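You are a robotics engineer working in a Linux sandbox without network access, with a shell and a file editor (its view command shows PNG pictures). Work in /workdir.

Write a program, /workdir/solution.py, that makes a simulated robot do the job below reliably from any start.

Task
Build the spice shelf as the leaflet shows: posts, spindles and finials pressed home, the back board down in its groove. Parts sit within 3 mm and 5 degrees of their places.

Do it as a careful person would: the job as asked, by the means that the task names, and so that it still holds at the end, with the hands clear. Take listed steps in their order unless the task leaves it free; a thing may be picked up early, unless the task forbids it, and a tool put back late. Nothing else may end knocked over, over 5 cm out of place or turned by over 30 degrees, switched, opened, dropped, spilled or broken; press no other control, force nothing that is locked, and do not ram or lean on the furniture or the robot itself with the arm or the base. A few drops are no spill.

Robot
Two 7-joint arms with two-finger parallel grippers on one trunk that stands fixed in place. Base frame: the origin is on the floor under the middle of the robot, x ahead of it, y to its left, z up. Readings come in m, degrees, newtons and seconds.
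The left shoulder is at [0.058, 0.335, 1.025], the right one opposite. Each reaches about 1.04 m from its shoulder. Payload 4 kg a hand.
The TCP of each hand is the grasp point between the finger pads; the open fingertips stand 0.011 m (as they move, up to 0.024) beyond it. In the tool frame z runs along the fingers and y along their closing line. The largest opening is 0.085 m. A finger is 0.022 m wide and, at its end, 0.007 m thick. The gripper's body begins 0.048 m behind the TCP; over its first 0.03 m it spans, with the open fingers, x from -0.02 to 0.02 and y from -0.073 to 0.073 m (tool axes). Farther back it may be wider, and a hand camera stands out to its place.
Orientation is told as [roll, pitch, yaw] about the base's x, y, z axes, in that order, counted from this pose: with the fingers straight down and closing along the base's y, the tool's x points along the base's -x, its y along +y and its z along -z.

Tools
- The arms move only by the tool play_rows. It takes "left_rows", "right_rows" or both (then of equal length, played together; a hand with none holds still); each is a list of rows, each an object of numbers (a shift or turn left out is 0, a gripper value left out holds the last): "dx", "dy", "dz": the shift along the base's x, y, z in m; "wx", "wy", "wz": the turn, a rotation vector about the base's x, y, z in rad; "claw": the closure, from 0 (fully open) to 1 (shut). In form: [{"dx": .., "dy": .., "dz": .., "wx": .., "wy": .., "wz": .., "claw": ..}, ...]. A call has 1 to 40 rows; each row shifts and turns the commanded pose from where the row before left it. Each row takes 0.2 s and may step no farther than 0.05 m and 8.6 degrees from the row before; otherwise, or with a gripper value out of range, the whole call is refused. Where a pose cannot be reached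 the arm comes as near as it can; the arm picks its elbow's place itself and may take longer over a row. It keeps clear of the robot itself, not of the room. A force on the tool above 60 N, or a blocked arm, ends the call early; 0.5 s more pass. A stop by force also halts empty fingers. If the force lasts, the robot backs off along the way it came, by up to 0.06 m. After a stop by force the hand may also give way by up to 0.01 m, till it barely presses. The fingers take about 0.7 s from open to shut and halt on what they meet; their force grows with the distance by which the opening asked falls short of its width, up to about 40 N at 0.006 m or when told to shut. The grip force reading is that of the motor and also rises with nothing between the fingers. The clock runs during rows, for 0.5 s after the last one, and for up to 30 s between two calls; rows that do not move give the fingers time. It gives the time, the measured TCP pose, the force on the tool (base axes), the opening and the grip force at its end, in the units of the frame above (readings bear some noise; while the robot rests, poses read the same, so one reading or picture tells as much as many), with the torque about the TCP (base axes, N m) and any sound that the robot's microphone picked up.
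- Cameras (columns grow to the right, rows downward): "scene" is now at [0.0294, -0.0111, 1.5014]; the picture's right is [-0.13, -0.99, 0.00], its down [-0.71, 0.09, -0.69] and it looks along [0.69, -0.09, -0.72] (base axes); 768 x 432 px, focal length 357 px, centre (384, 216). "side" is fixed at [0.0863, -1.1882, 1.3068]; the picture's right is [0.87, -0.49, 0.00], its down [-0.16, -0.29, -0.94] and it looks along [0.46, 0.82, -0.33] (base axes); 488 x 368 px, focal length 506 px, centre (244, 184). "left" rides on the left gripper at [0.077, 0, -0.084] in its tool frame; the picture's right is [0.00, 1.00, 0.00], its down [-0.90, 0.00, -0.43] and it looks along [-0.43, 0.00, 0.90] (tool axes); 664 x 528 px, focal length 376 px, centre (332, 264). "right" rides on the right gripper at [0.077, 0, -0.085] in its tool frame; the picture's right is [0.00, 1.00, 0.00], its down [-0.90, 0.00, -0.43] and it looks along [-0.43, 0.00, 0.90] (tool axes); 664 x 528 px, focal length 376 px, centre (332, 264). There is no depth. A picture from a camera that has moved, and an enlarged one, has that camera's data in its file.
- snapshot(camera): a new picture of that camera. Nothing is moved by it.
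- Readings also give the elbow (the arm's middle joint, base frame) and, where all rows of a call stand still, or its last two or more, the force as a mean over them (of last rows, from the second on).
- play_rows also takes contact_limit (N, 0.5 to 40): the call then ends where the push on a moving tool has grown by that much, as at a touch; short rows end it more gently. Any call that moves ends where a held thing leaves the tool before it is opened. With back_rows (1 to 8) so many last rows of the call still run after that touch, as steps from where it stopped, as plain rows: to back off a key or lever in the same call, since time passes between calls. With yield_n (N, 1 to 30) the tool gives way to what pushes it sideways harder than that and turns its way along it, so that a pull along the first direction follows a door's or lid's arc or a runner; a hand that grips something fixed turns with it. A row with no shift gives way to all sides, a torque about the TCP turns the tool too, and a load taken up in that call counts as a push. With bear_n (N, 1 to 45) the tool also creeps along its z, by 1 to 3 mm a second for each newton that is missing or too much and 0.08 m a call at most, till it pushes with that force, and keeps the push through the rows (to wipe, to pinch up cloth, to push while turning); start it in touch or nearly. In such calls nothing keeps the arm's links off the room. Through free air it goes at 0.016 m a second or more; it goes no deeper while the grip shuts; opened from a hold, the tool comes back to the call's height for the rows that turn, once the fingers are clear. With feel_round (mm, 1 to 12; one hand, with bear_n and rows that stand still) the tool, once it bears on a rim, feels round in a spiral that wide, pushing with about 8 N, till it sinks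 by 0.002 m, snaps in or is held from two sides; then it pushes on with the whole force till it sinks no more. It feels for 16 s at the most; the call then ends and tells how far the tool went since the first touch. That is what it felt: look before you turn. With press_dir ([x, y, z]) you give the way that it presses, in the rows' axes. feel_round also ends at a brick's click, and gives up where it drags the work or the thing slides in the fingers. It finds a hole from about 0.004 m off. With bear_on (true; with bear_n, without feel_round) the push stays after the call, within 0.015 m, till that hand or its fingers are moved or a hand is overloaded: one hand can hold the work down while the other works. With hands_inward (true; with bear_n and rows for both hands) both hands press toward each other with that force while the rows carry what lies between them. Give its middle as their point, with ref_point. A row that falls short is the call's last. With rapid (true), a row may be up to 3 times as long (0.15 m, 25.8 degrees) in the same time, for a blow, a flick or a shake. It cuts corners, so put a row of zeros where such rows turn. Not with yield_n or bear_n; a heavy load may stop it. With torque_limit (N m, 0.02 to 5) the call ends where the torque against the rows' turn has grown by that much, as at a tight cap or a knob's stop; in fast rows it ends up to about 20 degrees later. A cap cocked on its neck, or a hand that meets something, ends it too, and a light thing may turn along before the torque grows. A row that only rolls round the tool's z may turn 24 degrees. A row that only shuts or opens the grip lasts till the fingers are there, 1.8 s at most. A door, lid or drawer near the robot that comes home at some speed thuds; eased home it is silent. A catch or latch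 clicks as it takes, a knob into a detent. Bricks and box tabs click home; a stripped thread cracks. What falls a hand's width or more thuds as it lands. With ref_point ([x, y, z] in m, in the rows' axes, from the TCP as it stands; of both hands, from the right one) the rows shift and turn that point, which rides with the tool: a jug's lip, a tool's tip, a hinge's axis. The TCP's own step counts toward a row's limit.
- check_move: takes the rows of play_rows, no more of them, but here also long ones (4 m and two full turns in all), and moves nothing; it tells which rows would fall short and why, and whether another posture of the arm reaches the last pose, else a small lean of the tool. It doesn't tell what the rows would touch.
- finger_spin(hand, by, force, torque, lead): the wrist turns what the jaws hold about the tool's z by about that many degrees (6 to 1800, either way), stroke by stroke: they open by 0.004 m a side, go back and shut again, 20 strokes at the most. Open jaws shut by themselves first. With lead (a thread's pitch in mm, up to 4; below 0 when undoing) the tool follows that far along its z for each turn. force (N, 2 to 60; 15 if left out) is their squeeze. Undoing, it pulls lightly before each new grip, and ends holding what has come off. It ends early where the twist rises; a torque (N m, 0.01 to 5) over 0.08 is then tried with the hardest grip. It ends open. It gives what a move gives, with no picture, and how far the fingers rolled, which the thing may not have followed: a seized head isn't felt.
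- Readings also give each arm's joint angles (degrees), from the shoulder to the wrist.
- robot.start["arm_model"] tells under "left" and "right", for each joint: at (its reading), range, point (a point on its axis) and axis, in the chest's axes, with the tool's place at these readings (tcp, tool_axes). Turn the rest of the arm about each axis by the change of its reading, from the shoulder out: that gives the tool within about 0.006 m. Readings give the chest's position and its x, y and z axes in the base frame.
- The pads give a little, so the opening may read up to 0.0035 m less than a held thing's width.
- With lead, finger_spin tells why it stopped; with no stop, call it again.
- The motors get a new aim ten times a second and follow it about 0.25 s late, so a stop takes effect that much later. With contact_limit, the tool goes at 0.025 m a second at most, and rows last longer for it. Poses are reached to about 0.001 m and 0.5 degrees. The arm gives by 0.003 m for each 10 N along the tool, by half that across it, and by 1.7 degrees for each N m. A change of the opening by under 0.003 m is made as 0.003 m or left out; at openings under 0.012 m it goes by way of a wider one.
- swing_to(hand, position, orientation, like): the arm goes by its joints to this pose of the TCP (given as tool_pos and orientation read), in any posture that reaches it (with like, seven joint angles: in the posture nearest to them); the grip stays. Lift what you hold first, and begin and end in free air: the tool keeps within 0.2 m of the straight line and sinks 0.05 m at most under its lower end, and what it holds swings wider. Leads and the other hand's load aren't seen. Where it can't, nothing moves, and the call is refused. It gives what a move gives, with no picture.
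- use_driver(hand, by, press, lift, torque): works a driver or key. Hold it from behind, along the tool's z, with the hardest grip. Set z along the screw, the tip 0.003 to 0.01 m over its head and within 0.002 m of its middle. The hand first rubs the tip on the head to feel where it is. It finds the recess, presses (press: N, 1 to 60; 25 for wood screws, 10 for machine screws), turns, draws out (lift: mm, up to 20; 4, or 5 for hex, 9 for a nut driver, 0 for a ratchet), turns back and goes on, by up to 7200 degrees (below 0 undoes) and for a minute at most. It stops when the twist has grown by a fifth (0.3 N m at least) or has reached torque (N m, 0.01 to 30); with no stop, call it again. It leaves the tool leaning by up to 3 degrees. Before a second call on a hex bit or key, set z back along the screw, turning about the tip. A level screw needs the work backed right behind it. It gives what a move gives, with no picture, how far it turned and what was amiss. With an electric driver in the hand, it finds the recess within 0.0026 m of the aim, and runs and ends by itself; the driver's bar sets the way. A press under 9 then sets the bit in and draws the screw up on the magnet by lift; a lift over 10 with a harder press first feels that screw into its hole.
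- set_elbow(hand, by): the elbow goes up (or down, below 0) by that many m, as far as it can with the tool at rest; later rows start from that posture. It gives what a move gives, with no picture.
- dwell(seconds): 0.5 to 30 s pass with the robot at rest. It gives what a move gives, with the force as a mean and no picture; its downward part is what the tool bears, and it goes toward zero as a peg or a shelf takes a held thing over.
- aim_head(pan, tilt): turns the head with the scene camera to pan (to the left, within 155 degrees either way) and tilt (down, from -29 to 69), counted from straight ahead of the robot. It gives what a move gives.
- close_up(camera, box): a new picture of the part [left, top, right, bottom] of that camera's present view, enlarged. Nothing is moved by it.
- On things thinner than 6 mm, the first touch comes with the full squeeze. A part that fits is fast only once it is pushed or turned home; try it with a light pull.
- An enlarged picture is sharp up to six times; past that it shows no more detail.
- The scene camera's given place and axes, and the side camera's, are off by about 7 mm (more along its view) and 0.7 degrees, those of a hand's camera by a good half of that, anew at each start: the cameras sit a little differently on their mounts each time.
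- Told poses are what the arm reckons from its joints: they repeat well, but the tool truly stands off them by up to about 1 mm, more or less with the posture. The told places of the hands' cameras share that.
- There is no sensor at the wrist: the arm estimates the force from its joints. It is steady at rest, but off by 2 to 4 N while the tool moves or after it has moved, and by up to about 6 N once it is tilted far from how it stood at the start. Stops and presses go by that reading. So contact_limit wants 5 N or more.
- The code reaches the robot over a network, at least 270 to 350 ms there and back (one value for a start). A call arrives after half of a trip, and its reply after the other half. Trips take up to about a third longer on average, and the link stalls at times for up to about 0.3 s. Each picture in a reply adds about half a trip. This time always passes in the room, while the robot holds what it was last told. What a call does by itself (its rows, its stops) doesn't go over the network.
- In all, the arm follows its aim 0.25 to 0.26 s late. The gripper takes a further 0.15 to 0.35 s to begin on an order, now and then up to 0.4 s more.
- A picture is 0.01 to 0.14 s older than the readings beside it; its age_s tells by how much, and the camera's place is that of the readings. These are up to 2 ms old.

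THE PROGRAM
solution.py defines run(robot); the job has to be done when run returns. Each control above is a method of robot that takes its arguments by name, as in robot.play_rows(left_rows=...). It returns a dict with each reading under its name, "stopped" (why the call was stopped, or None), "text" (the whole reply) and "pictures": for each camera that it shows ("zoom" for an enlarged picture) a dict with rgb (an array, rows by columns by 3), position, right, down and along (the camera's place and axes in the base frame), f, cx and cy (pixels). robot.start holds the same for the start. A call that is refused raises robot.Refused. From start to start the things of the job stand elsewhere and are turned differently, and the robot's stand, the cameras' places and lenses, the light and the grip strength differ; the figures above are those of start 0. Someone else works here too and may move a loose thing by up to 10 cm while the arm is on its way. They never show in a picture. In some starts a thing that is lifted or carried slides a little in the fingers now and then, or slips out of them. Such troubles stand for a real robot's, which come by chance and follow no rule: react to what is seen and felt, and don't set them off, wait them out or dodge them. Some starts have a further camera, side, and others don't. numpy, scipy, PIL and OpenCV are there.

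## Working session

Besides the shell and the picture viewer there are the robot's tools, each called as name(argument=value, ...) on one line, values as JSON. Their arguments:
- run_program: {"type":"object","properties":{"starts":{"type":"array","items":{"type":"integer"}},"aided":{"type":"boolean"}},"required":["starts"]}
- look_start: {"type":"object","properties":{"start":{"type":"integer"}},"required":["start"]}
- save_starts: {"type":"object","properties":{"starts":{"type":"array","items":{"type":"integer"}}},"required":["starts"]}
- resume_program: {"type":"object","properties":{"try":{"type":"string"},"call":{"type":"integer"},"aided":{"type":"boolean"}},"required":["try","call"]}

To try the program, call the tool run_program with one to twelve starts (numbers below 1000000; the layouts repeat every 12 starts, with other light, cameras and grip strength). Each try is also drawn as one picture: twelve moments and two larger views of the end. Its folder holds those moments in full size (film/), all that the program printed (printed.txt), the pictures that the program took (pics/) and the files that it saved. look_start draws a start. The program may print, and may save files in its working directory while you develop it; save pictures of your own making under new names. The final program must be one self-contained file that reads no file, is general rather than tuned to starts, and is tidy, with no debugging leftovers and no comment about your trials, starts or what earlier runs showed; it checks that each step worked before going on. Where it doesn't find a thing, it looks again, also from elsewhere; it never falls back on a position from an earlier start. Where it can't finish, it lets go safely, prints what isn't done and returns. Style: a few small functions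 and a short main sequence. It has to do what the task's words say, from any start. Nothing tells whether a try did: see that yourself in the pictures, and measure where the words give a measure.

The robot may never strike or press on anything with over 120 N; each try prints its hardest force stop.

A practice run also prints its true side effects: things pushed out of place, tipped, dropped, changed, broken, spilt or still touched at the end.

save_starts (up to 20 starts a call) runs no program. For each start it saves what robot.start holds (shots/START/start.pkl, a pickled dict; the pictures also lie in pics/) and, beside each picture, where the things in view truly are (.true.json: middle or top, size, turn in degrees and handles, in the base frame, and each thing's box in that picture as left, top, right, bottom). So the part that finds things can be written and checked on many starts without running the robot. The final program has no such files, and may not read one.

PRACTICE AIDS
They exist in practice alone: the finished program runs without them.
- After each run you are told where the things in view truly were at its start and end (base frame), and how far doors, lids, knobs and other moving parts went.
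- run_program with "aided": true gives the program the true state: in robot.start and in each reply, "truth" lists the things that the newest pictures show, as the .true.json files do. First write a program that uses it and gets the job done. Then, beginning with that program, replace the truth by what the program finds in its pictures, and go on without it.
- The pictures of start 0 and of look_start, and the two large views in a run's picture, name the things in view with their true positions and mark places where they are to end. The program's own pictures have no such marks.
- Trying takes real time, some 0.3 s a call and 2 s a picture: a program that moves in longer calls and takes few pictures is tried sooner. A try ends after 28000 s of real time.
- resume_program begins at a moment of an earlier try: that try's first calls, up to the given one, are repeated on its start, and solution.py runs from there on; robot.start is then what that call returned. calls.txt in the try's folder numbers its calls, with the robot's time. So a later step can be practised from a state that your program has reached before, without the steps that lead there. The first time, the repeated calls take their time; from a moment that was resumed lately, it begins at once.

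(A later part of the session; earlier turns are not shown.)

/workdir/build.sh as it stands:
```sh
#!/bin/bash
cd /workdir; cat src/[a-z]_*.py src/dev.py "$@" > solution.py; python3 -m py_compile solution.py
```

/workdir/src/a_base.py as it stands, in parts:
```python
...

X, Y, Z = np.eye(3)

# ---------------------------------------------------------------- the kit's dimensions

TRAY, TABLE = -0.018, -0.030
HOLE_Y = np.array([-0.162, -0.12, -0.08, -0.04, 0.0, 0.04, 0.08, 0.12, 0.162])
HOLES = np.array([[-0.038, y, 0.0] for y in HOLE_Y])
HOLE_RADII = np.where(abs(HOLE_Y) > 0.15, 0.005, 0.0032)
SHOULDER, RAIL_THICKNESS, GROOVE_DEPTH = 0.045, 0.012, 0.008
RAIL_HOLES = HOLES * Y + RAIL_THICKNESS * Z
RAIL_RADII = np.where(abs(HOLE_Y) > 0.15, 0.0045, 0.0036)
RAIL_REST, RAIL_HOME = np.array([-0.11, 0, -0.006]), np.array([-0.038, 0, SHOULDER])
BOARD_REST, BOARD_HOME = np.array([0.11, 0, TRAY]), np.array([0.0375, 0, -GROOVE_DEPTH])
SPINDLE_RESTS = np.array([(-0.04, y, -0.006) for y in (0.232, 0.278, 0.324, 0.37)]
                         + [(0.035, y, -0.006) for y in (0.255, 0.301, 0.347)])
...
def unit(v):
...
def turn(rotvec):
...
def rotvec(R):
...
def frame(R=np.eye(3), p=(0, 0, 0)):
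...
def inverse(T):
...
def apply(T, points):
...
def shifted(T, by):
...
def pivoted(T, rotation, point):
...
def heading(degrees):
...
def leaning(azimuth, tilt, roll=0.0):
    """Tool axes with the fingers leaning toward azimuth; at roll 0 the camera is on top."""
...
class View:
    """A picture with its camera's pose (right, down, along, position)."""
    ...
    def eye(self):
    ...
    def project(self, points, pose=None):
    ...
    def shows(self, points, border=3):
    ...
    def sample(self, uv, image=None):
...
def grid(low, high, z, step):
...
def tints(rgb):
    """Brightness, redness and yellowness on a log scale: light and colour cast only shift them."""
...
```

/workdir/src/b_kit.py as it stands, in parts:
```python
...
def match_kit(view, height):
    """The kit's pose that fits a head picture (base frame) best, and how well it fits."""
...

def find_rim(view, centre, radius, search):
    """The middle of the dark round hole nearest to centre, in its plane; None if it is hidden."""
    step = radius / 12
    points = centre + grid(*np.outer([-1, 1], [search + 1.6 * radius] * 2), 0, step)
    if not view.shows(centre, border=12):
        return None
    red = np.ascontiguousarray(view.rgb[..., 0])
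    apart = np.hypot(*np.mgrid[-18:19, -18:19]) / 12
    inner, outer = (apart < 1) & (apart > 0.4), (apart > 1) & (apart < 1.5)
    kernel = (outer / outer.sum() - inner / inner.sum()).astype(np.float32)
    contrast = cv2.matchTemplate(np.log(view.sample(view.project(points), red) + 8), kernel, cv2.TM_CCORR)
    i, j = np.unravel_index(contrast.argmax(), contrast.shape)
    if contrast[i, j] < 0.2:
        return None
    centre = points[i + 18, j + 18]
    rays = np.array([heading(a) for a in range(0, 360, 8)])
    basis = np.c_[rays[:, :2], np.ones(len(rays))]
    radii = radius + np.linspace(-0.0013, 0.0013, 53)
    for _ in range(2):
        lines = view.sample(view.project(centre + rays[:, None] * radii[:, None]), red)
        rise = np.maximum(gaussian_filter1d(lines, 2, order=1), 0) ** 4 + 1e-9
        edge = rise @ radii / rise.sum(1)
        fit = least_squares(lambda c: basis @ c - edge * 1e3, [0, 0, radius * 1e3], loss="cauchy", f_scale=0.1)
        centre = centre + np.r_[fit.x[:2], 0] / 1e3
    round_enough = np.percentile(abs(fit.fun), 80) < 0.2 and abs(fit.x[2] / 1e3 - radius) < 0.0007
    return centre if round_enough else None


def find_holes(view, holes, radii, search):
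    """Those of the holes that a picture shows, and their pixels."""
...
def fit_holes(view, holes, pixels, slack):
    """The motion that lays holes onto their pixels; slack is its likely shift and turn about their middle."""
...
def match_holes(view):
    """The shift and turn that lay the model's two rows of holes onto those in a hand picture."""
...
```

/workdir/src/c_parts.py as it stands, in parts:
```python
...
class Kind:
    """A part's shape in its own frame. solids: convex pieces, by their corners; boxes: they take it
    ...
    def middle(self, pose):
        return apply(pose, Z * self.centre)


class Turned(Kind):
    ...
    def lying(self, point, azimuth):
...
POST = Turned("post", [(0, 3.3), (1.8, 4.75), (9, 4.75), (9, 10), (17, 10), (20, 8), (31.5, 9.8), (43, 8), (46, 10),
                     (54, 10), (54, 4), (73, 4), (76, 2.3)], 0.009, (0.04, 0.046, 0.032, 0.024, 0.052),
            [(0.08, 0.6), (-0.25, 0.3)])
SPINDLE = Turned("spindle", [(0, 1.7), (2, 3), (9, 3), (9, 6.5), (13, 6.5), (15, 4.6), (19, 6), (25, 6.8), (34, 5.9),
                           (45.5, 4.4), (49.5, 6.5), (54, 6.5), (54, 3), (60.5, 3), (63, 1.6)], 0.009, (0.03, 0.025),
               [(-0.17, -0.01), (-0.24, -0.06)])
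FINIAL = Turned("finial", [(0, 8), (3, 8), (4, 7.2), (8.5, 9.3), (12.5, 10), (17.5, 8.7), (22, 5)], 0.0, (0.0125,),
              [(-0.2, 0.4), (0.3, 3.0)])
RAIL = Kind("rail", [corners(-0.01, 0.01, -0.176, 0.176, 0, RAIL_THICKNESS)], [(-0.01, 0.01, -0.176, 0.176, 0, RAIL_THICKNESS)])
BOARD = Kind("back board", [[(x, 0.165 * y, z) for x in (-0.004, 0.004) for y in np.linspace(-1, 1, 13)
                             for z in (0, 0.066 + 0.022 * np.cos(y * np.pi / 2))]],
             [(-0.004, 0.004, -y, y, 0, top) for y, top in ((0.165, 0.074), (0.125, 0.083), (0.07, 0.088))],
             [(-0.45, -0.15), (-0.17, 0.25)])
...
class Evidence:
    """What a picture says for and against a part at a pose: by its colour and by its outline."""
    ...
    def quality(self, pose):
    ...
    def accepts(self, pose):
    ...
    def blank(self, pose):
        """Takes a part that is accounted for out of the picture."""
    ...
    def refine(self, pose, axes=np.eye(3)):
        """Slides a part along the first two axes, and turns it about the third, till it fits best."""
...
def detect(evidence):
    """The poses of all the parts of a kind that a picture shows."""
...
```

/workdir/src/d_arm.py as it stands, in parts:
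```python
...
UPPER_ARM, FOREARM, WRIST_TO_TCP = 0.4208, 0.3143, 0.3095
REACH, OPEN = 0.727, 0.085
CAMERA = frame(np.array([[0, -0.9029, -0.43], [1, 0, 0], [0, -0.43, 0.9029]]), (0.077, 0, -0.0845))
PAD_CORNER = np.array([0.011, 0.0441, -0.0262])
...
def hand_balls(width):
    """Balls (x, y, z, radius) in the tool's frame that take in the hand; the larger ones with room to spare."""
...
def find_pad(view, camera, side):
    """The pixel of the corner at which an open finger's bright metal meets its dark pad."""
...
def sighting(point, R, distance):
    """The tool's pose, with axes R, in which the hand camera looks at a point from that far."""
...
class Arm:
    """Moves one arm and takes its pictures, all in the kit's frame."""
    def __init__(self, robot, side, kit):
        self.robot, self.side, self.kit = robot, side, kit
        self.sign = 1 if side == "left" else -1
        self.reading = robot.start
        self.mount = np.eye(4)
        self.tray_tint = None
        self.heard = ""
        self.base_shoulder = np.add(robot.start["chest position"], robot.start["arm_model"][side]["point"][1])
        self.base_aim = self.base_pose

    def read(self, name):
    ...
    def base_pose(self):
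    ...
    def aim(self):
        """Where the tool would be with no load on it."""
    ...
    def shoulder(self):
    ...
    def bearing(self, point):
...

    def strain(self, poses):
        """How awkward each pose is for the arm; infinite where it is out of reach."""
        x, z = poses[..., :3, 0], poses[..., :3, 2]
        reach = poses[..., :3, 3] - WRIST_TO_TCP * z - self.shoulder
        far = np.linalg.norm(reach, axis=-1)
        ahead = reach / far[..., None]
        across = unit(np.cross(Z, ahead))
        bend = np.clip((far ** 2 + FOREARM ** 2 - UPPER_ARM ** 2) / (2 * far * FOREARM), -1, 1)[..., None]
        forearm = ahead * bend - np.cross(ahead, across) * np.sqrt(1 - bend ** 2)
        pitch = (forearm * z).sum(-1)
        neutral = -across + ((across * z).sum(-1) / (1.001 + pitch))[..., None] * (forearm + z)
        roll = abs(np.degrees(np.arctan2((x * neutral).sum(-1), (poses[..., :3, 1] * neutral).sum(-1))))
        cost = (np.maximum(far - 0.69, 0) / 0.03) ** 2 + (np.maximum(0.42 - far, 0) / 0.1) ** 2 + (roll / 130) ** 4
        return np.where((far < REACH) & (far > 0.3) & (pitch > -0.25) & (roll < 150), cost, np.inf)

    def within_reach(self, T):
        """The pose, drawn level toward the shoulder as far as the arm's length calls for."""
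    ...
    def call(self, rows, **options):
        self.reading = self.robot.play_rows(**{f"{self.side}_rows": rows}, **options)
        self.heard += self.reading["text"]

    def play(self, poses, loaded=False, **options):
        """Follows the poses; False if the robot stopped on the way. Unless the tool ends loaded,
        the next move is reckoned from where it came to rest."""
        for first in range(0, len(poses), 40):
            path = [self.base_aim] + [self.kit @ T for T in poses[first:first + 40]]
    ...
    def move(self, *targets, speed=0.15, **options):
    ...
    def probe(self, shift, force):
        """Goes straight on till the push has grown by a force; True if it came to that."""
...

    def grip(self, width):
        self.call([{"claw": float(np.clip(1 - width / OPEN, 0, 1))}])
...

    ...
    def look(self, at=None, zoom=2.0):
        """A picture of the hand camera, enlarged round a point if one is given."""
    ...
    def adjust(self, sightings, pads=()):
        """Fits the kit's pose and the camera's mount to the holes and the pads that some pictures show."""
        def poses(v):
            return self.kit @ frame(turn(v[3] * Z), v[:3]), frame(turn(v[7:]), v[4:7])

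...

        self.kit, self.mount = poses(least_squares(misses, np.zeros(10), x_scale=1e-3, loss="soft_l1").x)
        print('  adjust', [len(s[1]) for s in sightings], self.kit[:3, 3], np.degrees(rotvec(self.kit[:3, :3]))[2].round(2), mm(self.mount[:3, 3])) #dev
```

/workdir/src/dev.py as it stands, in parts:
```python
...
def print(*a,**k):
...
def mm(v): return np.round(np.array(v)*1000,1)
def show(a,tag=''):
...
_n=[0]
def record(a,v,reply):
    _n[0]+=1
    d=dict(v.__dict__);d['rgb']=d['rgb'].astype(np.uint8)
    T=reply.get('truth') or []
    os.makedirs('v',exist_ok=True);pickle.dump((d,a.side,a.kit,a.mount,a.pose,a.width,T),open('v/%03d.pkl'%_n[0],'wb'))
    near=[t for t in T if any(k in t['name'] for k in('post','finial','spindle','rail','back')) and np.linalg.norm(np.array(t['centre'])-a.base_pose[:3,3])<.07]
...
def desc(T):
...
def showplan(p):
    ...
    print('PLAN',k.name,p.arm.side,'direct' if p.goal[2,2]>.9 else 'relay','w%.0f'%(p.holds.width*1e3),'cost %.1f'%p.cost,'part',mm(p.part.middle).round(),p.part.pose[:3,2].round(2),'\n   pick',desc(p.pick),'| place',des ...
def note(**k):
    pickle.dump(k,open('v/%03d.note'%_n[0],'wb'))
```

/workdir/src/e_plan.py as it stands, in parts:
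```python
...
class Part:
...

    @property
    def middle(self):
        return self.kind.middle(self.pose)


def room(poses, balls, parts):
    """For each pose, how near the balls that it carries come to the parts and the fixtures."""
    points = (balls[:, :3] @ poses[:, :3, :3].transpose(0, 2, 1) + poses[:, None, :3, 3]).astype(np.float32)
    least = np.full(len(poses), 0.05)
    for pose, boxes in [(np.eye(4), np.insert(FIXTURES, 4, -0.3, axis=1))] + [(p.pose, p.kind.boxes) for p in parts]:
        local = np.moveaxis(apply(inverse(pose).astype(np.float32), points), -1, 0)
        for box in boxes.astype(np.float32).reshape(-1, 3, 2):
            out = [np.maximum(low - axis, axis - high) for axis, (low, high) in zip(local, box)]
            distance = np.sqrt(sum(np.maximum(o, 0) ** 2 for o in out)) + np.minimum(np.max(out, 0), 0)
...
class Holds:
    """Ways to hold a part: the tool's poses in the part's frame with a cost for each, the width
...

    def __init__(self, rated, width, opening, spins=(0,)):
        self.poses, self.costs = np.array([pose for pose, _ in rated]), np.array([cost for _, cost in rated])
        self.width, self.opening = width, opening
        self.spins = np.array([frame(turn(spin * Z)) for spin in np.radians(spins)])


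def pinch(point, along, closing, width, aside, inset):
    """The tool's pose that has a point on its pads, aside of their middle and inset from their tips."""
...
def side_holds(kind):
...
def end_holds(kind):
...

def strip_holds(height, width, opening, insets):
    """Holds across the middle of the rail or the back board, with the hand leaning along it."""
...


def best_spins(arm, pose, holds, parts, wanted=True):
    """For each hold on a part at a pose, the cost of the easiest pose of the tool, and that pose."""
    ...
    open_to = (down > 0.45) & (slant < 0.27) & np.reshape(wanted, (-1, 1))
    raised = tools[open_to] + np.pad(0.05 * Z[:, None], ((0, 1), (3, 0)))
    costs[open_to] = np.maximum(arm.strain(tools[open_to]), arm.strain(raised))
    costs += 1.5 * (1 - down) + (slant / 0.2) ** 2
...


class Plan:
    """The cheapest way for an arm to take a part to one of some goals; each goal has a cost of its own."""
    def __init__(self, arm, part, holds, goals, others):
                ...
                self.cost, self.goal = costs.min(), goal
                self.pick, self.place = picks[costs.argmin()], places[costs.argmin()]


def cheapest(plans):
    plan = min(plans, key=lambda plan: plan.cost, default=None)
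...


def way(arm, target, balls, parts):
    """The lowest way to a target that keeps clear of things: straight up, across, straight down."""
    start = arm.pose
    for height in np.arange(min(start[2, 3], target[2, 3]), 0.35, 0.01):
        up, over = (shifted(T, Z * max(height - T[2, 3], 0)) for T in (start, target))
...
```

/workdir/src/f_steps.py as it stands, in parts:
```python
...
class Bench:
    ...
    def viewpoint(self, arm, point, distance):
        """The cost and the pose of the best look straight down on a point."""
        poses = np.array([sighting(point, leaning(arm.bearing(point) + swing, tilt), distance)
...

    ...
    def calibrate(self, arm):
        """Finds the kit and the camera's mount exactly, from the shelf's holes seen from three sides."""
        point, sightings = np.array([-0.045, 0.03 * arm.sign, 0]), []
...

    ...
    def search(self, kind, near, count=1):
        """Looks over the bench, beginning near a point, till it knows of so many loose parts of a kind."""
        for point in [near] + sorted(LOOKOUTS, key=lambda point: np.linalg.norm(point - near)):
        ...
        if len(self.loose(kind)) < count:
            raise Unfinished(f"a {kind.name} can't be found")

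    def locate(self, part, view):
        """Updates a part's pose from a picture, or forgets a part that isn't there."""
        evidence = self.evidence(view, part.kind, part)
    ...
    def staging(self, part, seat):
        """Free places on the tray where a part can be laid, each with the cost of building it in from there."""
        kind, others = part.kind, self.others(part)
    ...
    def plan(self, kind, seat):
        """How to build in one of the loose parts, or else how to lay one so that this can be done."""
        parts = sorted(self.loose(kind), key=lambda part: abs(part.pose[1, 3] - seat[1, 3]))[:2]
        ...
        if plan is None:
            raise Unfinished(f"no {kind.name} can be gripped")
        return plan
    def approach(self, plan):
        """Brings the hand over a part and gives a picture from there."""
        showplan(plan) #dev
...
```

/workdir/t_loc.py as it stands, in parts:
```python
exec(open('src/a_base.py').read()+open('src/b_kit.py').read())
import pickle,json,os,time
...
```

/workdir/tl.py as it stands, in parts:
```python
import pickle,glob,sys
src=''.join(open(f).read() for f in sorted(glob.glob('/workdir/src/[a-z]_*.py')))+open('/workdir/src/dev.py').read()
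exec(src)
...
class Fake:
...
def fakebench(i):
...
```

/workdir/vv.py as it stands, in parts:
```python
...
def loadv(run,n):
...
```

```bash
cd /workdir; cp -r src src_v2; python3 - <<'E'
import re
def sub(fn,a,b):
    s=open(fn).read();assert a in s,(fn,a);open(fn,'w').write(s.replace(a,b,1))
A='src/a_base.py';B='src/b_kit.py';C='src/c_parts.py';D='src/d_arm.py';P='src/e_plan.py'
sub(A,'''X, Y, Z = np.eye(3)
''','''X, Y, Z = np.eye(3)


class Unfinished(Exception):
    """A step can't be done."""


class Dropped(Exception):
    """The part has left the fingers."""

''')
sub(B,'''def find_rim(''','''def find_kit(robot):
    """The kit's rough pose in the base frame; the head looks round for it if need be."""
    picture = robot.start["pictures"]["scene"]
    for pan in (0, 40, -40, 0):
        score, kit = match_kit(View(picture), SHELF_HEIGHT)
        print('kit', round(score, 2), kit[:3, 3]) #dev
        if score > 0.4:
            return kit
        robot.aim_head(pan=pan, tilt=45)
        picture = robot.snapshot(camera="scene")["pictures"]["scene"]
    raise Unfinished("the kit can't be found")


def find_rim(''')
sub(A,"TRAY, TABLE = -0.018, -0.030","SHELF_HEIGHT, TRAY, TABLE = 0.77, -0.018, -0.030")
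sub(C,'''RAIL = Kind(''','''SPINDLE_ROW = Kind("spindles", [solid for hole in HOLES[1:-1] for solid in apply(SPINDLE.standing(hole), SPINDLE.solids)],
                   SPINDLE.boxes, SPINDLE.tint)
RAIL = Kind(''')
sub(C,'''        return apply(pose, Z * self.centre)''','''        return apply(pose, Z * self.centre)''')
sub(D,'''        self.heard = ""
''','''        self.heard, self.load, self.hold = "", None, None
''')
sub(D,'''    def strain(self, poses):''','''    def strain(self, poses, reach=REACH):''')
sub(D,'''        reach = poses[..., :3, 3] - WRIST_TO_TCP * z - self.shoulder
        far = np.linalg.norm(reach, axis=-1)
        ahead = reach / far[..., None]''','''        wrist = poses[..., :3, 3] - WRIST_TO_TCP * z - self.shoulder
        far = np.linalg.norm(wrist, axis=-1)
        ahead = wrist / far[..., None]''')
sub(D,"(far < REACH) &","(far < reach) &")
sub(D,'''        self.heard += self.reading["text"]
''','''        self.heard += self.reading["text"]
        if self.load and (self.width < 0.004 or "left the tool" in self.reading["text"]):
            show(self, '    play DROPPED') #dev
            self.load, self.base_aim = None, self.base_pose
            raise Dropped
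''')
sub(D,'''    def grip(self, width):''','''    def feel(self, force, radius):
        """Bears down and feels round for a hole."""
        self.call([{}] * 10, bear_n=force, feel_round=radius, press_dir=[0, 0, -1])
        self.base_aim = self.base_pose
        show(self, '    feel') #dev

    def push(self, force, floor):
        """Presses down bit by bit, giving way to side loads, till a snap is heard, or the push has
        grown by a force, or the tool is down at a height; then eases off. True if it snapped."""
        free = self.force
        for _ in range(20):
            load = self.force - free
            print('      push', load.round(1), mm(self.pose[:3, 3] - (0, 0, floor)), mm(self.aim[:3, 3] - self.pose[:3, 3])) #dev
            if "snap" in self.heard or load[2] > force or self.pose[2, 3] < floor:
                break
            self.play([shifted(self.aim, 0.0003 * load * (1, 1, 0) - 0.003 * Z)] * 3, loaded=True)
        self.play([self.pose] * 3)
        return "snap" in self.heard

    def grip(self, width):''')
sub(D,'''    @property
    def rest(self):''','''    @property
    def held(self):
        """The pose of the part in the fingers."""
        return self.pose @ self.hold

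    @property
    def balls(self):
        """Balls that take in the hand and what it holds."""
        points = apply(self.hold, self.load.kind.points) if self.load else np.zeros((0, 3))
        return np.r_[hand_balls(self.width), np.pad(points, ((0, 0), (0, 1)))]

    @property
    def rest(self):''')
sub(D,"REACH, OPEN = 0.727, 0.085","REACH, FULL_REACH, OPEN = 0.727, 0.733, 0.085")
sub(P,'''    def __init__(self, rated, width, opening, spins=(0,)):''','''    def __init__(self, rated, width, opening, spins=(0,), reach=REACH, lift=0.05):''')
sub(P,"self.width, self.opening = width, opening","self.width, self.opening, self.reach, self.lift = width, opening, reach, lift")
sub(P,"np.pad(0.05 * Z[:, None]","np.pad(holds.lift * Z[:, None]")
sub(P,"np.maximum(arm.strain(tools[open_to]), arm.strain(raised))","np.maximum(arm.strain(tools[open_to], holds.reach), arm.strain(raised, holds.reach))")
s=open(P).read();i=s.index('def strip_holds');j=s.index('def best_spins')
s=s[:i]+'''def strip_grips(points, width, inset):
    """Grips across the rail or the back board, with the hand leaning along it."""
    return [(pinch(point, np.sin(angle) * Y - np.cos(angle) * Z, flip * X, width, 0, inset), (point[1] / 0.02) ** 2)
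            for point in points for angle in np.radians(np.arange(-50, 51, 5)) for flip in (1, -1)]


RAIL_HOLDS = Holds(strip_grips([RAIL_THICKNESS / 2 * Z], 0.02, 0.009), 0.02, 0.034)
BOARD_HOLDS = Holds(strip_grips([np.array([0, y, 0.077]) for y in np.linspace(-0.04, 0.04, 9)], 0.008, 0.014),
                    0.008, 0.036, reach=FULL_REACH, lift=0)


'''+s[j:]
s=s.replace('''def cheapest(plans):''','''    def placing(self):
        """The tool's pose that has the held part at its goal."""
        spun = self.place @ inverse(self.pick) @ self.start
        return frame(spun[:3, :3], self.goal[:3, 3]) @ inverse(self.arm.hold)


def cheapest(plans):''').replace('''places[costs.argmin()]


    def placing''','''places[costs.argmin()]

    def placing''')
open(P,'w').write(s)
E
cat > src/f_bench.py <<'E'

# ---------------------------------------------------------------- the bench

LOOKOUTS = [np.array([x, y, TRAY]) for x, y in ((-0.01, -0.3), (-0.19, -0.2), (-0.19, 0.1), (-0.01, 0), (-0.01, 0.3),
                                                  (-0.19, 0.38), (-0.12, -0.48), (0.1, -0.2), (0.1, 0.2))]


class Bench:
    """The arms, and what is known of the parts."""

    def __init__(self, robot):
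        kit = find_kit(robot)
        self.arms, self.busy = [Arm(robot, side, kit) for side in ("left", "right")], None
        self.rail, self.board = Part(RAIL, frame(p=RAIL_REST)), Part(BOARD, frame(p=BOARD_REST))
        self.parts = [self.rail, self.board] + [Part(SPINDLE, SPINDLE.standing(p)) for p in SPINDLE_RESTS]

    def prepare(self):
        for arm in self.arms:
            arm.swing(arm.rest)
        self.arms = [arm for arm in self.arms if np.linalg.norm(arm.shoulder[:2]) < 0.88]
        for arm in self.arms:
            self.use(arm)
            if not any(self.calibrate(arm, y) for y in (0.03, 0.07, -0.01)):
                raise Unfinished("the shelf's holes can't be made out")

    def others(self, part):
        return [other for other in self.parts if other is not part]

    def loose(self, kind):
        return [part for part in self.parts if part.kind is kind and not part.built]

    def use(self, arm):
        """Sends the other arm aside."""
        if self.busy not in (None, arm):
            self.travel(self.busy, self.busy.rest)
        self.busy = arm

    def travel(self, arm, target):
        for _ in range(2):
            poses = way(arm, target, self.others(arm.load))
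            if arm.play(poses + poses[-1:] * 2):
                return
            arm.move(arm.within_reach(shifted(arm.pose, 0.05 * Z)), speed=0.05)
        raise Unfinished("something is in the arm's way")

    def viewpoint(self, arm, point, distance):
        """The cost and the pose of the best look straight down on a point."""
        poses = np.array([sighting(point, leaning(arm.bearing(point) + swing, tilt), distance)
                          for tilt in (25, 32, 40, 48) for swing in (0, -30, 30, -60, 60)])
        costs = arm.strain(poses) + 0.1 * np.arange(len(poses))
        costs[room(poses, hand_balls(OPEN), self.parts) < 0.012] = np.inf
        return costs.min(), poses[costs.argmin()]

    def look_down(self, point, distance=0.3):
        """A picture from over a point, or None if neither hand gets there."""
        costs = [self.viewpoint(arm, point, distance)[0] + 1.5 * (arm is not self.busy)
                 + 3 * np.linalg.norm(point - arm.shoulder) for arm in self.arms]
        if not np.isfinite(min(costs)):
            return None
        arm = self.arms[int(np.argmin(costs))]
        self.use(arm)
        self.travel(arm, self.viewpoint(arm, point, distance)[1])
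        if arm.width < 0.08:
            arm.grip(OPEN)
        return arm.look()

    def calibrate(self, arm, aside):
        """Finds the kit and the camera's mount exactly, from the shelf's holes seen from three sides."""
        point, sightings, arm.mount = np.array([-0.045, aside * arm.sign, 0]), [], np.eye(4)
        for swing, tilt, distance in ((0, 22, 0.27), (75, 25, 0.21), (-75, 25, 0.21)):
            self.travel(arm, sighting(point, leaning(arm.bearing(point) + swing, tilt), distance))
            view = arm.look()
            if not sightings:
                arm.kit = arm.kit @ match_holes(view)
                view.pose = inverse(arm.kit) @ view.told
                tray = grid((-0.095, -0.15), (-0.07, 0.15), TRAY, 0.003)
                arm.tray_tint = np.median(view.sample(view.project(tray), tints(view.rgb))[view.shows(tray)], 0)[1:]
            sightings.append((view, *find_holes(view, HOLES, HOLE_RADII, 0.014)))
            if len(sightings[-1][1]) < 3:
                return False
            arm.adjust(sightings)
        pads = [(view, PAD_CORNER * (1, side, 1),
                 np.median([find_pad(each, CAMERA @ arm.mount, side) for each, _, _ in sightings], 0)) for side in (1, -1)]
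        miss = arm.adjust(sightings, pads)
        for other in self.arms[self.arms.index(arm) + 1:]:
            other.kit = arm.kit
        return miss < 2.5

    def follow(self, motion, view):
        """Takes account of the kit having slid on the table."""
        motion = frame(turn(rotvec(motion[:3, :3]) * Z), motion[:3, 3] * (1, 1, 0))
        print('  follow', mm(motion[:2, 3]), np.degrees(rotvec(motion[:3, :3]))[2].round(2)) #dev
        view.pose = inverse(motion) @ view.pose
        for arm in self.arms:
            arm.kit = arm.kit @ motion

    def register(self, view):
        """Follows the kit by the open holes of the shelf, or by those of the rail once that is on."""
        holes, radii = (apply(self.rail.pose, RAIL_HOLES), RAIL_RADII) if self.rail.built else (HOLES, HOLE_RADII)
        filled = [part.pose[1, 3] for part in self.parts if part.built and (part.kind is POST or not self.rail.built)]
        free = np.array([all(abs(y - other) > 0.01 for other in filled) for y in HOLE_Y])
        holes, pixels = find_holes(view, holes[free], radii[free], 0.01)
        print('  holes', len(holes)) #dev
        if len(holes):
            self.follow(fit_holes(view, holes, pixels, [0.003, 0.003, 0.0007, 0, 0, 0.003]), view)
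        return len(holes)

    def evidence(self, view, kind, sought=None):
        evidence = Evidence(view, kind)
        for part in self.others(sought):
            if part.kind is kind:
                evidence.blank(part.pose)
        return evidence

    def note(self, kind, pose):
        """Enters a part that has been seen, in place of any that it overlaps."""
        seen = Part(kind, pose)
        same = [part for part in self.parts if part.kind is kind and np.linalg.norm(part.middle - seen.middle) < 2 * kind.radius]
        if not any(part.built for part in same):
            self.parts = [part for part in self.parts if part not in same] + [seen]

    def search(self, kind, near, count=1):
        """Looks over the bench, beginning near a point, till it knows of so many loose parts of a kind."""
        rest = [point for point in LOOKOUTS if np.linalg.norm(point - near) > 0.05]
        for point in [near] + sorted(rest, key=lambda point: np.linalg.norm(point - near)):
            if len(self.loose(kind)) >= count:
                return
            if view := self.look_down(point):
                for each in {kind, FINIAL, POST}:
                    for pose in detect(self.evidence(view, each)):
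                        self.note(each, pose)
        if len(self.loose(kind)) < count:
            raise Unfinished(f"a {kind.name} can't be found")

    def locate(self, part, view):
        """Updates a part's pose from a picture, or forgets a part that isn't there."""
        evidence = self.evidence(view, part.kind, part)
        if evidence.accepts(pose := evidence.refine(part.pose)):
            part.pose = pose
            return True
        self.parts.remove(part)
        for pose in detect(evidence):
            self.note(part.kind, pose)
        return False

    def staging(self, part, seat):
        """Free places on the tray where a part can be laid, each with the cost of building it in from there."""
        kind, others = part.kind, self.others(part)
        spots = np.array([frame(p=p) for p in grid((-0.1, -0.37), (0.11, 0.38), TRAY + 0.045, 0.01).reshape(-1, 3)])
        ring = np.array([np.r_[r * heading(a) - 0.039 * Z, 0] for a in range(0, 360, 15) for r in (0.01, 0.02, 0.03, 0.04)])
        free = spots[room(spots, ring, others) > 0.0055][:, :3, 3] - 0.045 * Z
        goals = []
        for arm in self.arms:
            spot = min(free, key=lambda p: abs(np.linalg.norm(p - arm.shoulder) - 0.65) + 0.3 * abs(p[1] - part.pose[1, 3]))
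            for swing in range(-90, 91, 30):
                pose = kind.lying(spot, arm.bearing(spot) + 180 + swing)
                goals.append((pose, Plan(arm, Part(kind, pose), side_holds(kind), [(seat, 0)], others).cost))
        return [goal for goal in goals if np.isfinite(goal[1])]

    def direct(self, parts, holds, seat):
        return cheapest(Plan(arm, part, holds, [(seat, 0.5 * (arm is not self.busy))], self.others(part))
                        for arm in self.arms for part in parts)

    def plan(self, kind, seat):
        """How to build in one of the loose parts, or else how to lay one so that this can be done."""
        parts = sorted(self.loose(kind), key=lambda part: abs(part.pose[1, 3] - seat[1, 3]))[:2]
        plan = self.direct(parts, side_holds(kind), seat)
        if plan is None or plan.cost > 8:
            plans = [plan] if plan else []
            for part in parts:
                goals = [(pose, cost + 1) for pose, cost in self.staging(part, seat)]
                plans += [Plan(arm, part, holds, goals, self.others(part))
                          for arm in self.arms for holds in (side_holds(kind), end_holds(kind))]
            plan = cheapest(plans)
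        if plan is None:
            raise Unfinished(f"no {kind.name} can be gripped")
        return plan

    def approach(self, plan):
        """Brings the hand over a part and gives a picture from there."""
        showplan(plan) #dev
        self.use(plan.arm)
        plan.arm.grip(plan.holds.opening)
        self.travel(plan.arm, shifted(plan.pick, 0.05 * Z))
        return plan.arm.look()
E
rm src/f_steps.py
cat > src/g_steps.py <<'E'

# ---------------------------------------------------------------- taking and leaving

def take(plan):
    """Grips a part where it has last been seen; False if it has moved off or isn't in the fingers."""
    arm, part = plan.arm, plan.part
    shift, upright = part.middle - part.kind.middle(plan.start), isinstance(part.kind, Turned) and part.pose[2, 2] > 0.9
    tool = shifted(plan.pick, shift) if upright else part.pose @ inverse(plan.start) @ plan.pick
    print('  shift', mm(shift), np.degrees(rotvec(tool[:3, :3] @ plan.pick[:3, :3].T)).round(1)) #dev
    if np.linalg.norm(shift) > 0.005 or part.pose[:3, 2] @ plan.start[:3, 2] < 0.98:
        return False
    arm.move(arm.within_reach(shifted(tool, 0.03 * Z)), speed=0.1)
    if arm.move(tool, contact_limit=10):
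        arm.grip(0)
        if abs(arm.width - plan.holds.width) < 0.003:
            planned, seen = inverse(plan.pick) @ plan.start, inverse(arm.pose) @ part.pose
            arm.load = part
            arm.hold = shifted(planned, (part.kind.middle(seen) - part.kind.middle(planned)) * (1, 0, 1))
            print('  took', round(arm.width * 1e3, 1), mm(arm.hold[:3, 3])) #dev
            return True
    let_go(plan)
    return False


def let_go(plan):
    plan.arm.load = None
    plan.arm.grip(plan.holds.opening)
    plan.arm.move(plan.arm.within_reach(shifted(plan.arm.pose, 0.045 * Z)), speed=0.1)


def lay(bench, plan, tool):
    """Sets the held part down with the tool at a pose."""
    arm = plan.arm
    bench.travel(arm, shifted(tool, 0.025 * Z))
    arm.move(tool, contact_limit=6)
    plan.part.pose = tool @ arm.hold
    let_go(plan)


def leave_built(plan):
    plan.part.built, plan.part.pose = True, plan.goal
    let_go(plan)


# ---------------------------------------------------------------- posts, spindles and finials

def overlook(bench, plan):
    """A pose over a part's place, as far back as it takes for the camera to see that past the fingers."""
    tool = plan.placing()
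    for back in np.arange(0.015, 0.09, 0.005):
        pose = shifted(tool, 0.025 * Z - back * unit(tool[:3, 0] * (1, 1, 0)))
        seen = apply(inverse(pose @ CAMERA), plan.goal[:3, 3] + plan.part.kind.pin * Z)
        if seen[1] < -0.1 * seen[2]:
            break
    while room(plan.arm.within_reach(pose)[None], plan.arm.balls, bench.others(plan.part)) < 0.012:
        pose = shifted(pose, 0.005 * Z)
    return pose


def press(bench, plan):
    """Sets a held part on its place and presses it home; True if it snapped in."""
    arm = plan.arm
    arm.look() #dev
    bench.travel(arm, overlook(bench, plan))
    bench.register(arm.look())
    note(arm) #dev
    tool, arm.heard = plan.placing(), ""
    bench.travel(arm, shifted(tool, 0.017 * Z))
    arm.move(shifted(tool, -0.008 * Z), contact_limit=7)
    print('  touch', mm(arm.pose[:3, 3] - tool[:3, 3])) #dev
    if arm.pose[2, 3] > tool[2, 3] + 0.004:
        arm.feel(12, 4)
    home = arm.push(32, tool[2, 3] - 0.006)
    print('  pressed', mm(arm.pose[:3, 3] - tool[:3, 3]), home) #dev
    return home


def fit_turned(bench, kind, point):
    """Finds a post, spindle or finial and presses it home at a point."""
    seat, near = kind.standing(point), LOOKOUTS[0]
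    for _ in range(12):
        bench.search(kind, near)
        plan = bench.plan(kind, seat)
        near = plan.part.middle * (1, 1, 0)
        try:
            if not (bench.locate(plan.part, bench.approach(plan)) and take(plan)):
                continue
            if plan.goal is not seat:
                lay(bench, plan, plan.placing())
            elif any(press(bench, plan) for _ in range(2)):
                return leave_built(plan)
            else:
                break
        except Dropped:
            bench.parts.remove(plan.part)
            near = plan.arm.pose[:3, 3] * (1, 1, 0)
    raise Unfinished(f"a {kind.name} won't go in")


# ---------------------------------------------------------------- the rail

def locate_rail(view, pose, slack):
    holes, pixels = find_holes(view, apply(pose, RAIL_HOLES), RAIL_RADII, 0.012)
    print('  rail holes', len(holes)) #dev
    return fit_holes(view, holes, pixels, slack) @ pose if len(holes) > 1 else pose


def fit_rail(bench):
    rail = bench.rail
    for _ in range(4):
        plan = bench.direct([rail], RAIL_HOLDS, frame(p=RAIL_HOME))
        arm = plan.arm
        bench.use(arm)
        view = bench.look_down(np.array([-0.02, 0, 0.03]), 0.25)
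        bench.follow(Evidence(view, SPINDLE_ROW).refine(np.eye(4)), view)
        rail.pose = locate_rail(bench.approach(plan), rail.pose, [0.01, 0.01, 0.0007, 0, 0, 0.03])
        if not take(plan):
            continue
        picked = arm.pose
        bench.travel(arm, shifted(plan.placing(), 0.035 * Z))
        seen = locate_rail(arm.look(), arm.held, [0.001, 0.005, 0.003, 0.02, 0, 0.002])
        note(arm) #dev
        print('  in hand', mm((seen - arm.held)[:3, 3]), np.degrees(rotvec(seen[:3, :3])).round(2)) #dev
        tool, arm.heard = plan.placing(), ""
        arm.move(shifted(tool, 0.027 * Z), speed=0.05)
        arm.move(shifted(tool, -0.01 * Z), contact_limit=7)
        print('  touch', mm(arm.pose[:3, 3] - tool[:3, 3])) #dev
        if arm.pose[2, 3] > tool[2, 3] + 0.004:
            arm.feel(10, 3)
        arm.push(15, tool[2, 3] - 0.003)
        print('  pressed', mm(arm.pose[:3, 3] - tool[:3, 3]), 'snap' in arm.heard) #dev
        if arm.pose[2, 3] < tool[2, 3] + 0.002:
            return leave_built(plan)
        lay(bench, plan, picked)
    raise Unfinished("the rail won't go on")


# ---------------------------------------------------------------- the back board

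def take_board(bench):
    """Lifts the back board out of its slot. Where it stands at the end of the arms' reach, it is
    leaned toward the robot as little as will do."""
    board = bench.board
    view = bench.look_down(np.array([0.03, 0, 0.03]))
    bench.register(view)
    evidence = Evidence(view, BOARD)
    standing = evidence.refine(board.pose)
    print('  board', mm(standing[:3, 3]), np.degrees(rotvec(standing[:3, :3])).round(2)) #dev
    if not evidence.accepts(standing):
        raise Unfinished("the back board can't be found")

    def leaned(lean, rise=0.0):
        free = pivoted(shifted(standing, rise * Z), -np.radians(min(lean, 6.5 + 300 * rise)) * Y, standing[:3, 3] + (0.01 + rise / 2) * Z)
        return pivoted(free, -np.radians(max(lean - 6.5 - 300 * rise, 0)) * Y, apply(free, 0.077 * Z))

    for lean in [0, 3, 6] + list(np.arange(6.5, 11, 0.25)):
        board.pose = leaned(lean)
        if plan := bench.direct([board], BOARD_HOLDS, frame(p=BOARD_HOME)):
            break
    else:
        raise Unfinished("the back board is out of reach")
    print('  lean', lean) #dev
    bench.approach(plan)
    if not take(plan):
        return None
    arm = plan.arm
    arm.play([leaned(lean + 130 * rise * bool(lean), rise) @ inverse(arm.hold) for rise in np.arange(0.002, 0.031, 0.002)])
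    return plan


def slot_board(bench, arm):
    """Feels the held board into the groove, one corner first; True if it went down all the way."""
    flat = frame(p=(0.02, 0, 0)) @ inverse(arm.hold)
    bench.travel(arm, shifted(flat, 0.015 * Z))
    arm.probe(-0.03 * Z, 10)
    print('  flat', mm(arm.pose[:3, 3] - flat[:3, 3])) #dev
    arm.hold = inverse(arm.pose) @ shifted(arm.held, -Z * arm.held[2, 3])
    corner = np.array([0.0335, 0.165, 0])

    def tipped(shift, lean, pitch):
        pose = pivoted(frame(p=BOARD_HOME * (1, 1, 0)), np.radians([-pitch, -lean, 0]), corner)
        return shifted(pose, shift) @ inverse(arm.hold)

    arm.move(shifted(arm.pose, 0.012 * Z), tipped((0.003, -0.012, 0.008), 6, 2.5), speed=0.05)
    arm.look() #dev
    note(arm) #dev
    arm.move(tipped((0.003, -0.012, -0.003), 6, 2.5), tipped((-0.004, -0.012, -0.0035), 6, 2.5),
             tipped((-0.002, -0.012, -0.004), 6, 2.5), speed=0.01, loaded=True)
    arm.probe(0.027 * Y, 7)
    dy = (arm.aim - tipped((0, 0, 0), 6, 2.5))[1, 3]
    print('  wall', mm(dy)) #dev
    arm.look() #dev
    arm.move(*(tipped((-0.002, dy + 0.001, -0.004), 6, pitch) for pitch in np.linspace(2.5, 0, 8)),
             *(tipped((0, dy, -0.004), lean, 0) for lean in (4, 2, 0)), speed=0.01, loaded=True)
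    arm.probe(-0.02 * Z, 12)
    print('  depth', mm(arm.held[:3, 3]), np.degrees(rotvec(arm.held[:3, :3])).round(2)) #dev
    arm.look() #dev
    return arm.held[2, 3] < 0.002 - GROOVE_DEPTH and abs(arm.held[1, 3]) < 0.005


def fit_board(bench):
    plan = take_board(bench) or take_board(bench)
    if not (plan and any(slot_board(bench, plan.arm) for _ in range(3))):
        raise Unfinished("the back board won't go into its groove")
    leave_built(plan)
    plan.arm.look() #dev
E
python3 - <<'E'
def sub(fn,a,b):
    s=open(fn).read();assert a in s,(fn,a);open(fn,'w').write(s.replace(a,b,1))
sub('/workdir/src/e_plan.py','def way(arm, target, balls, parts):','def way(arm, target, parts):')
sub('/workdir/src/e_plan.py','    start = arm.pose\n','    start, balls = arm.pose, arm.balls\n')
sub('/workdir/src/d_arm.py','''        self.kit, self.mount = poses(least_squares(misses, np.zeros(10), x_scale=1e-3, loss="soft_l1").x)
''','''        fit = least_squares(misses, np.zeros(10), x_scale=1e-3, loss="soft_l1")
        self.kit, self.mount = poses(fit.x)
''')
sub('/workdir/src/d_arm.py','''mm(self.mount[:3, 3])) #dev''','''mm(self.mount[:3, 3]), np.percentile(abs(fit.fun), 80).round(2), 'CAL' if pads else '') #dev
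        return np.percentile(abs(fit.fun), 80)''')
sub('/workdir/src/d_arm.py','''that some pictures show."""
        def poses''','''that some pictures show.
        Gives the misfit that is left."""
        def poses''')
sub('/workdir/src/dev.py','''def note(**k):
    pickle.dump(k,open('v/%03d.note'%_n[0],'wb'))''','''def note(a):
    pickle.dump(dict(hold=a.hold,kind=a.load.kind.name),open('v/%03d.note'%_n[0],'wb'))
    k=a.load.kind;c=apply(a.kit@a.held,Z*np.ptp(k.solids[...,2])/2)
    t=min((t for t in a.truth if k.name in t['name']),key=lambda t:np.linalg.norm(c-t['centre']),default=None)
    if t: print('  inhand',_n[0],mm((t['centre']-c)@a.base_pose[:3,:3]).round().astype(int),'tilt',t['tilt'])''')
sub('/workdir/src/dev.py',"    T=reply.get('truth') or []\n","    T=a.truth=reply.get('truth') or []\n")
E
cat > exp7.py <<'E'

def run(robot):
    import traceback
    try:
        b = Bench(robot)
        b.prepare()
        b.search(POST, LOOKOUTS[0], 2)
        b.search(FINIAL, LOOKOUTS[0], 2)
        for p in b.parts[9:]: print('FOUND', p.kind.name, mm(p.kind.middle(p.pose)), p.pose[:3,2].round(2))
        for k in (8, 0):
            fit_turned(b, POST, HOLES[k])
        for h in HOLES[1:8]:
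            fit_turned(b, SPINDLE, h)
        fit_rail(b)
        for k in (8, 0):
            fit_turned(b, FINIAL, HOLES[k] + 0.057 * Z)
        fit_board(b)
        b.use(None)
    except Exception:
        print(traceback.format_exc())
E
cat > lg.sh <<'E'
#!/bin/bash
# compact log
grep -v -e '^      ' -e '^    grip' -e '^    view' -e swing $1/log.txt | awk '(!/adjust/ || /CAL/) && (!/^    play/ || (/stopped|reach|DROP|pop|thud|crack/ && !/as much as was asked/))' | sed -e 's/; the commanded pose.*//' -e 's/(right hand)//;s/(left hand)//' -e 's/ q \[[^]]*\]//' -e 's/ off \[[^]]*\] \[[^]]*\]//' -e 's/| hold.*//' -e 's/ z -*0\.[0-9]//g' -e 's/  */ /g' -e 's/\[ /[/g' -e 's/ cam az -*[0-9]*//g' -e 's/ p\[[^]]*\] tilt / /g' -e 's/ \[0. 0. [01].\]//g'| cut -c1-200 | tr '\n' ';' | sed -e 's/;PLAN/\nPLAN/g;s/;Trace/\nTrace/' -e 's/; /;/g'; echo
E
./build.sh exp7.py; grep -h -i -m3 "left the\|leaves\|slip" runs/010_start1/log.txt | cut -c1-400
```

```text
    play r t 52.9 p [  94.  -316.1   63.9] off [ 162.  -452.9    4.1] [-80.4  21.3  30.4] F [-2.3 -0.   2.2] w 0.0 q [  3  64 -16  46  44  63  62] stopped in row 5 (right hand): the held thing left the tool; the commanded pose is now the measured one
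```

```bash
cd /workdir; cat > t6.py <<'E'
exec(open('/workdir/vv.py').read().split("if __name__")[0])
v=loadv('011_start6',55);t0=time.time();e=Evidence(v,SPINDLE_ROW);P=e.refine(np.eye(4));print(mm(P[:3,3]),np.degrees(rotvec(P[:3,:3])),e.quality(P),time.time()-t0)
for i in (0,1,5,6,8):
    b=fakebench(i);standing=b.board.pose
    if i==5:b.arms=b.arms[:1]
    def leaned(lean, rise=0.0):
        free = pivoted(shifted(standing, rise * Z), -np.radians(min(lean, 6.5 + 300 * rise)) * Y, standing[:3, 3] + (0.01 + rise / 2) * Z)
        return pivoted(free, -np.radians(max(lean - 6.5 - 300 * rise, 0)) * Y, apply(free, 0.077 * Z))
    for lean in [0, 3, 6] + list(np.arange(6.5, 11, 0.25)):
        b.board.pose = leaned(lean)
        if plan := b.direct([b.board], BOARD_HOLDS, frame(p=BOARD_HOME)):break
    hold=inverse(plan.pick)@plan.start
    far=[np.linalg.norm(apply(leaned(lean+130*r*bool(lean),r)@inverse(hold),-WRIST_TO_TCP*Z)-plan.arm.shoulder) for r in (0,.005,.01,.02,.03)]
    print(i,lean,plan.arm.side,desc(plan.pick),'|',desc(plan.place),mm(far))
for i in range(12):
    print(round(match_kit(View(Fake(i).start['pictures']['scene']),.77)[0],2),end=' ')
E
python3 t6.py
```

```text
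[ 0.3 -3.2  0. ] [ 0.      0.     -0.2208] [0.4685 0.3012] 0.5307586193084717
0 7.0 right p[101  -6  66] tilt 36 az 80 cam az 95 z 0.6 | p[38 -6 77] tilt 35 az 90 cam az 90 z 0.6 [732.6 728.4 724.7 717.4 710. ]
1 7.0 right p[102 -37  65] tilt 45 az 83 cam az 97 z 0.7 | p[ 38 -37  76] tilt 45 az 90 cam az 90 z 0.7 [732.7 728.7 725.3 718.3 711.3]
5 0 left p[110   0  69] tilt 0 az 0 cam az -90 z 0.0 | p[38  0 79] tilt 0 az 0 cam az -90 z 0.0 [668.2 669.1 670.1 672.2 674.5]
6 7.75 right p[102 -47  65] tilt 46 az 82 cam az 98 z 0.7 | p[ 38 -47  76] tilt 45 az 90 cam az 90 z 0.7 [732.9 728.5 724.6 717.6 710.5]
8 7.0 right p[102 -26  66] tilt 41 az 82 cam az 96 z 0.6 | p[ 38 -26  76] tilt 40 az 90 cam az 90 z 0.6 [732.8 728.7 725.1 718.  710.7]
0.8 0.74 0.78 0.7 0.69 0.73 0.79 0.72 0.76 0.8 0.7 0.68 
```

```bash
cd /workdir; sed -i 's/if score > 0.4:/if score > 0.5:/' src/b_kit.py; ./build.sh exp7.py
```

```text
(no output)
```

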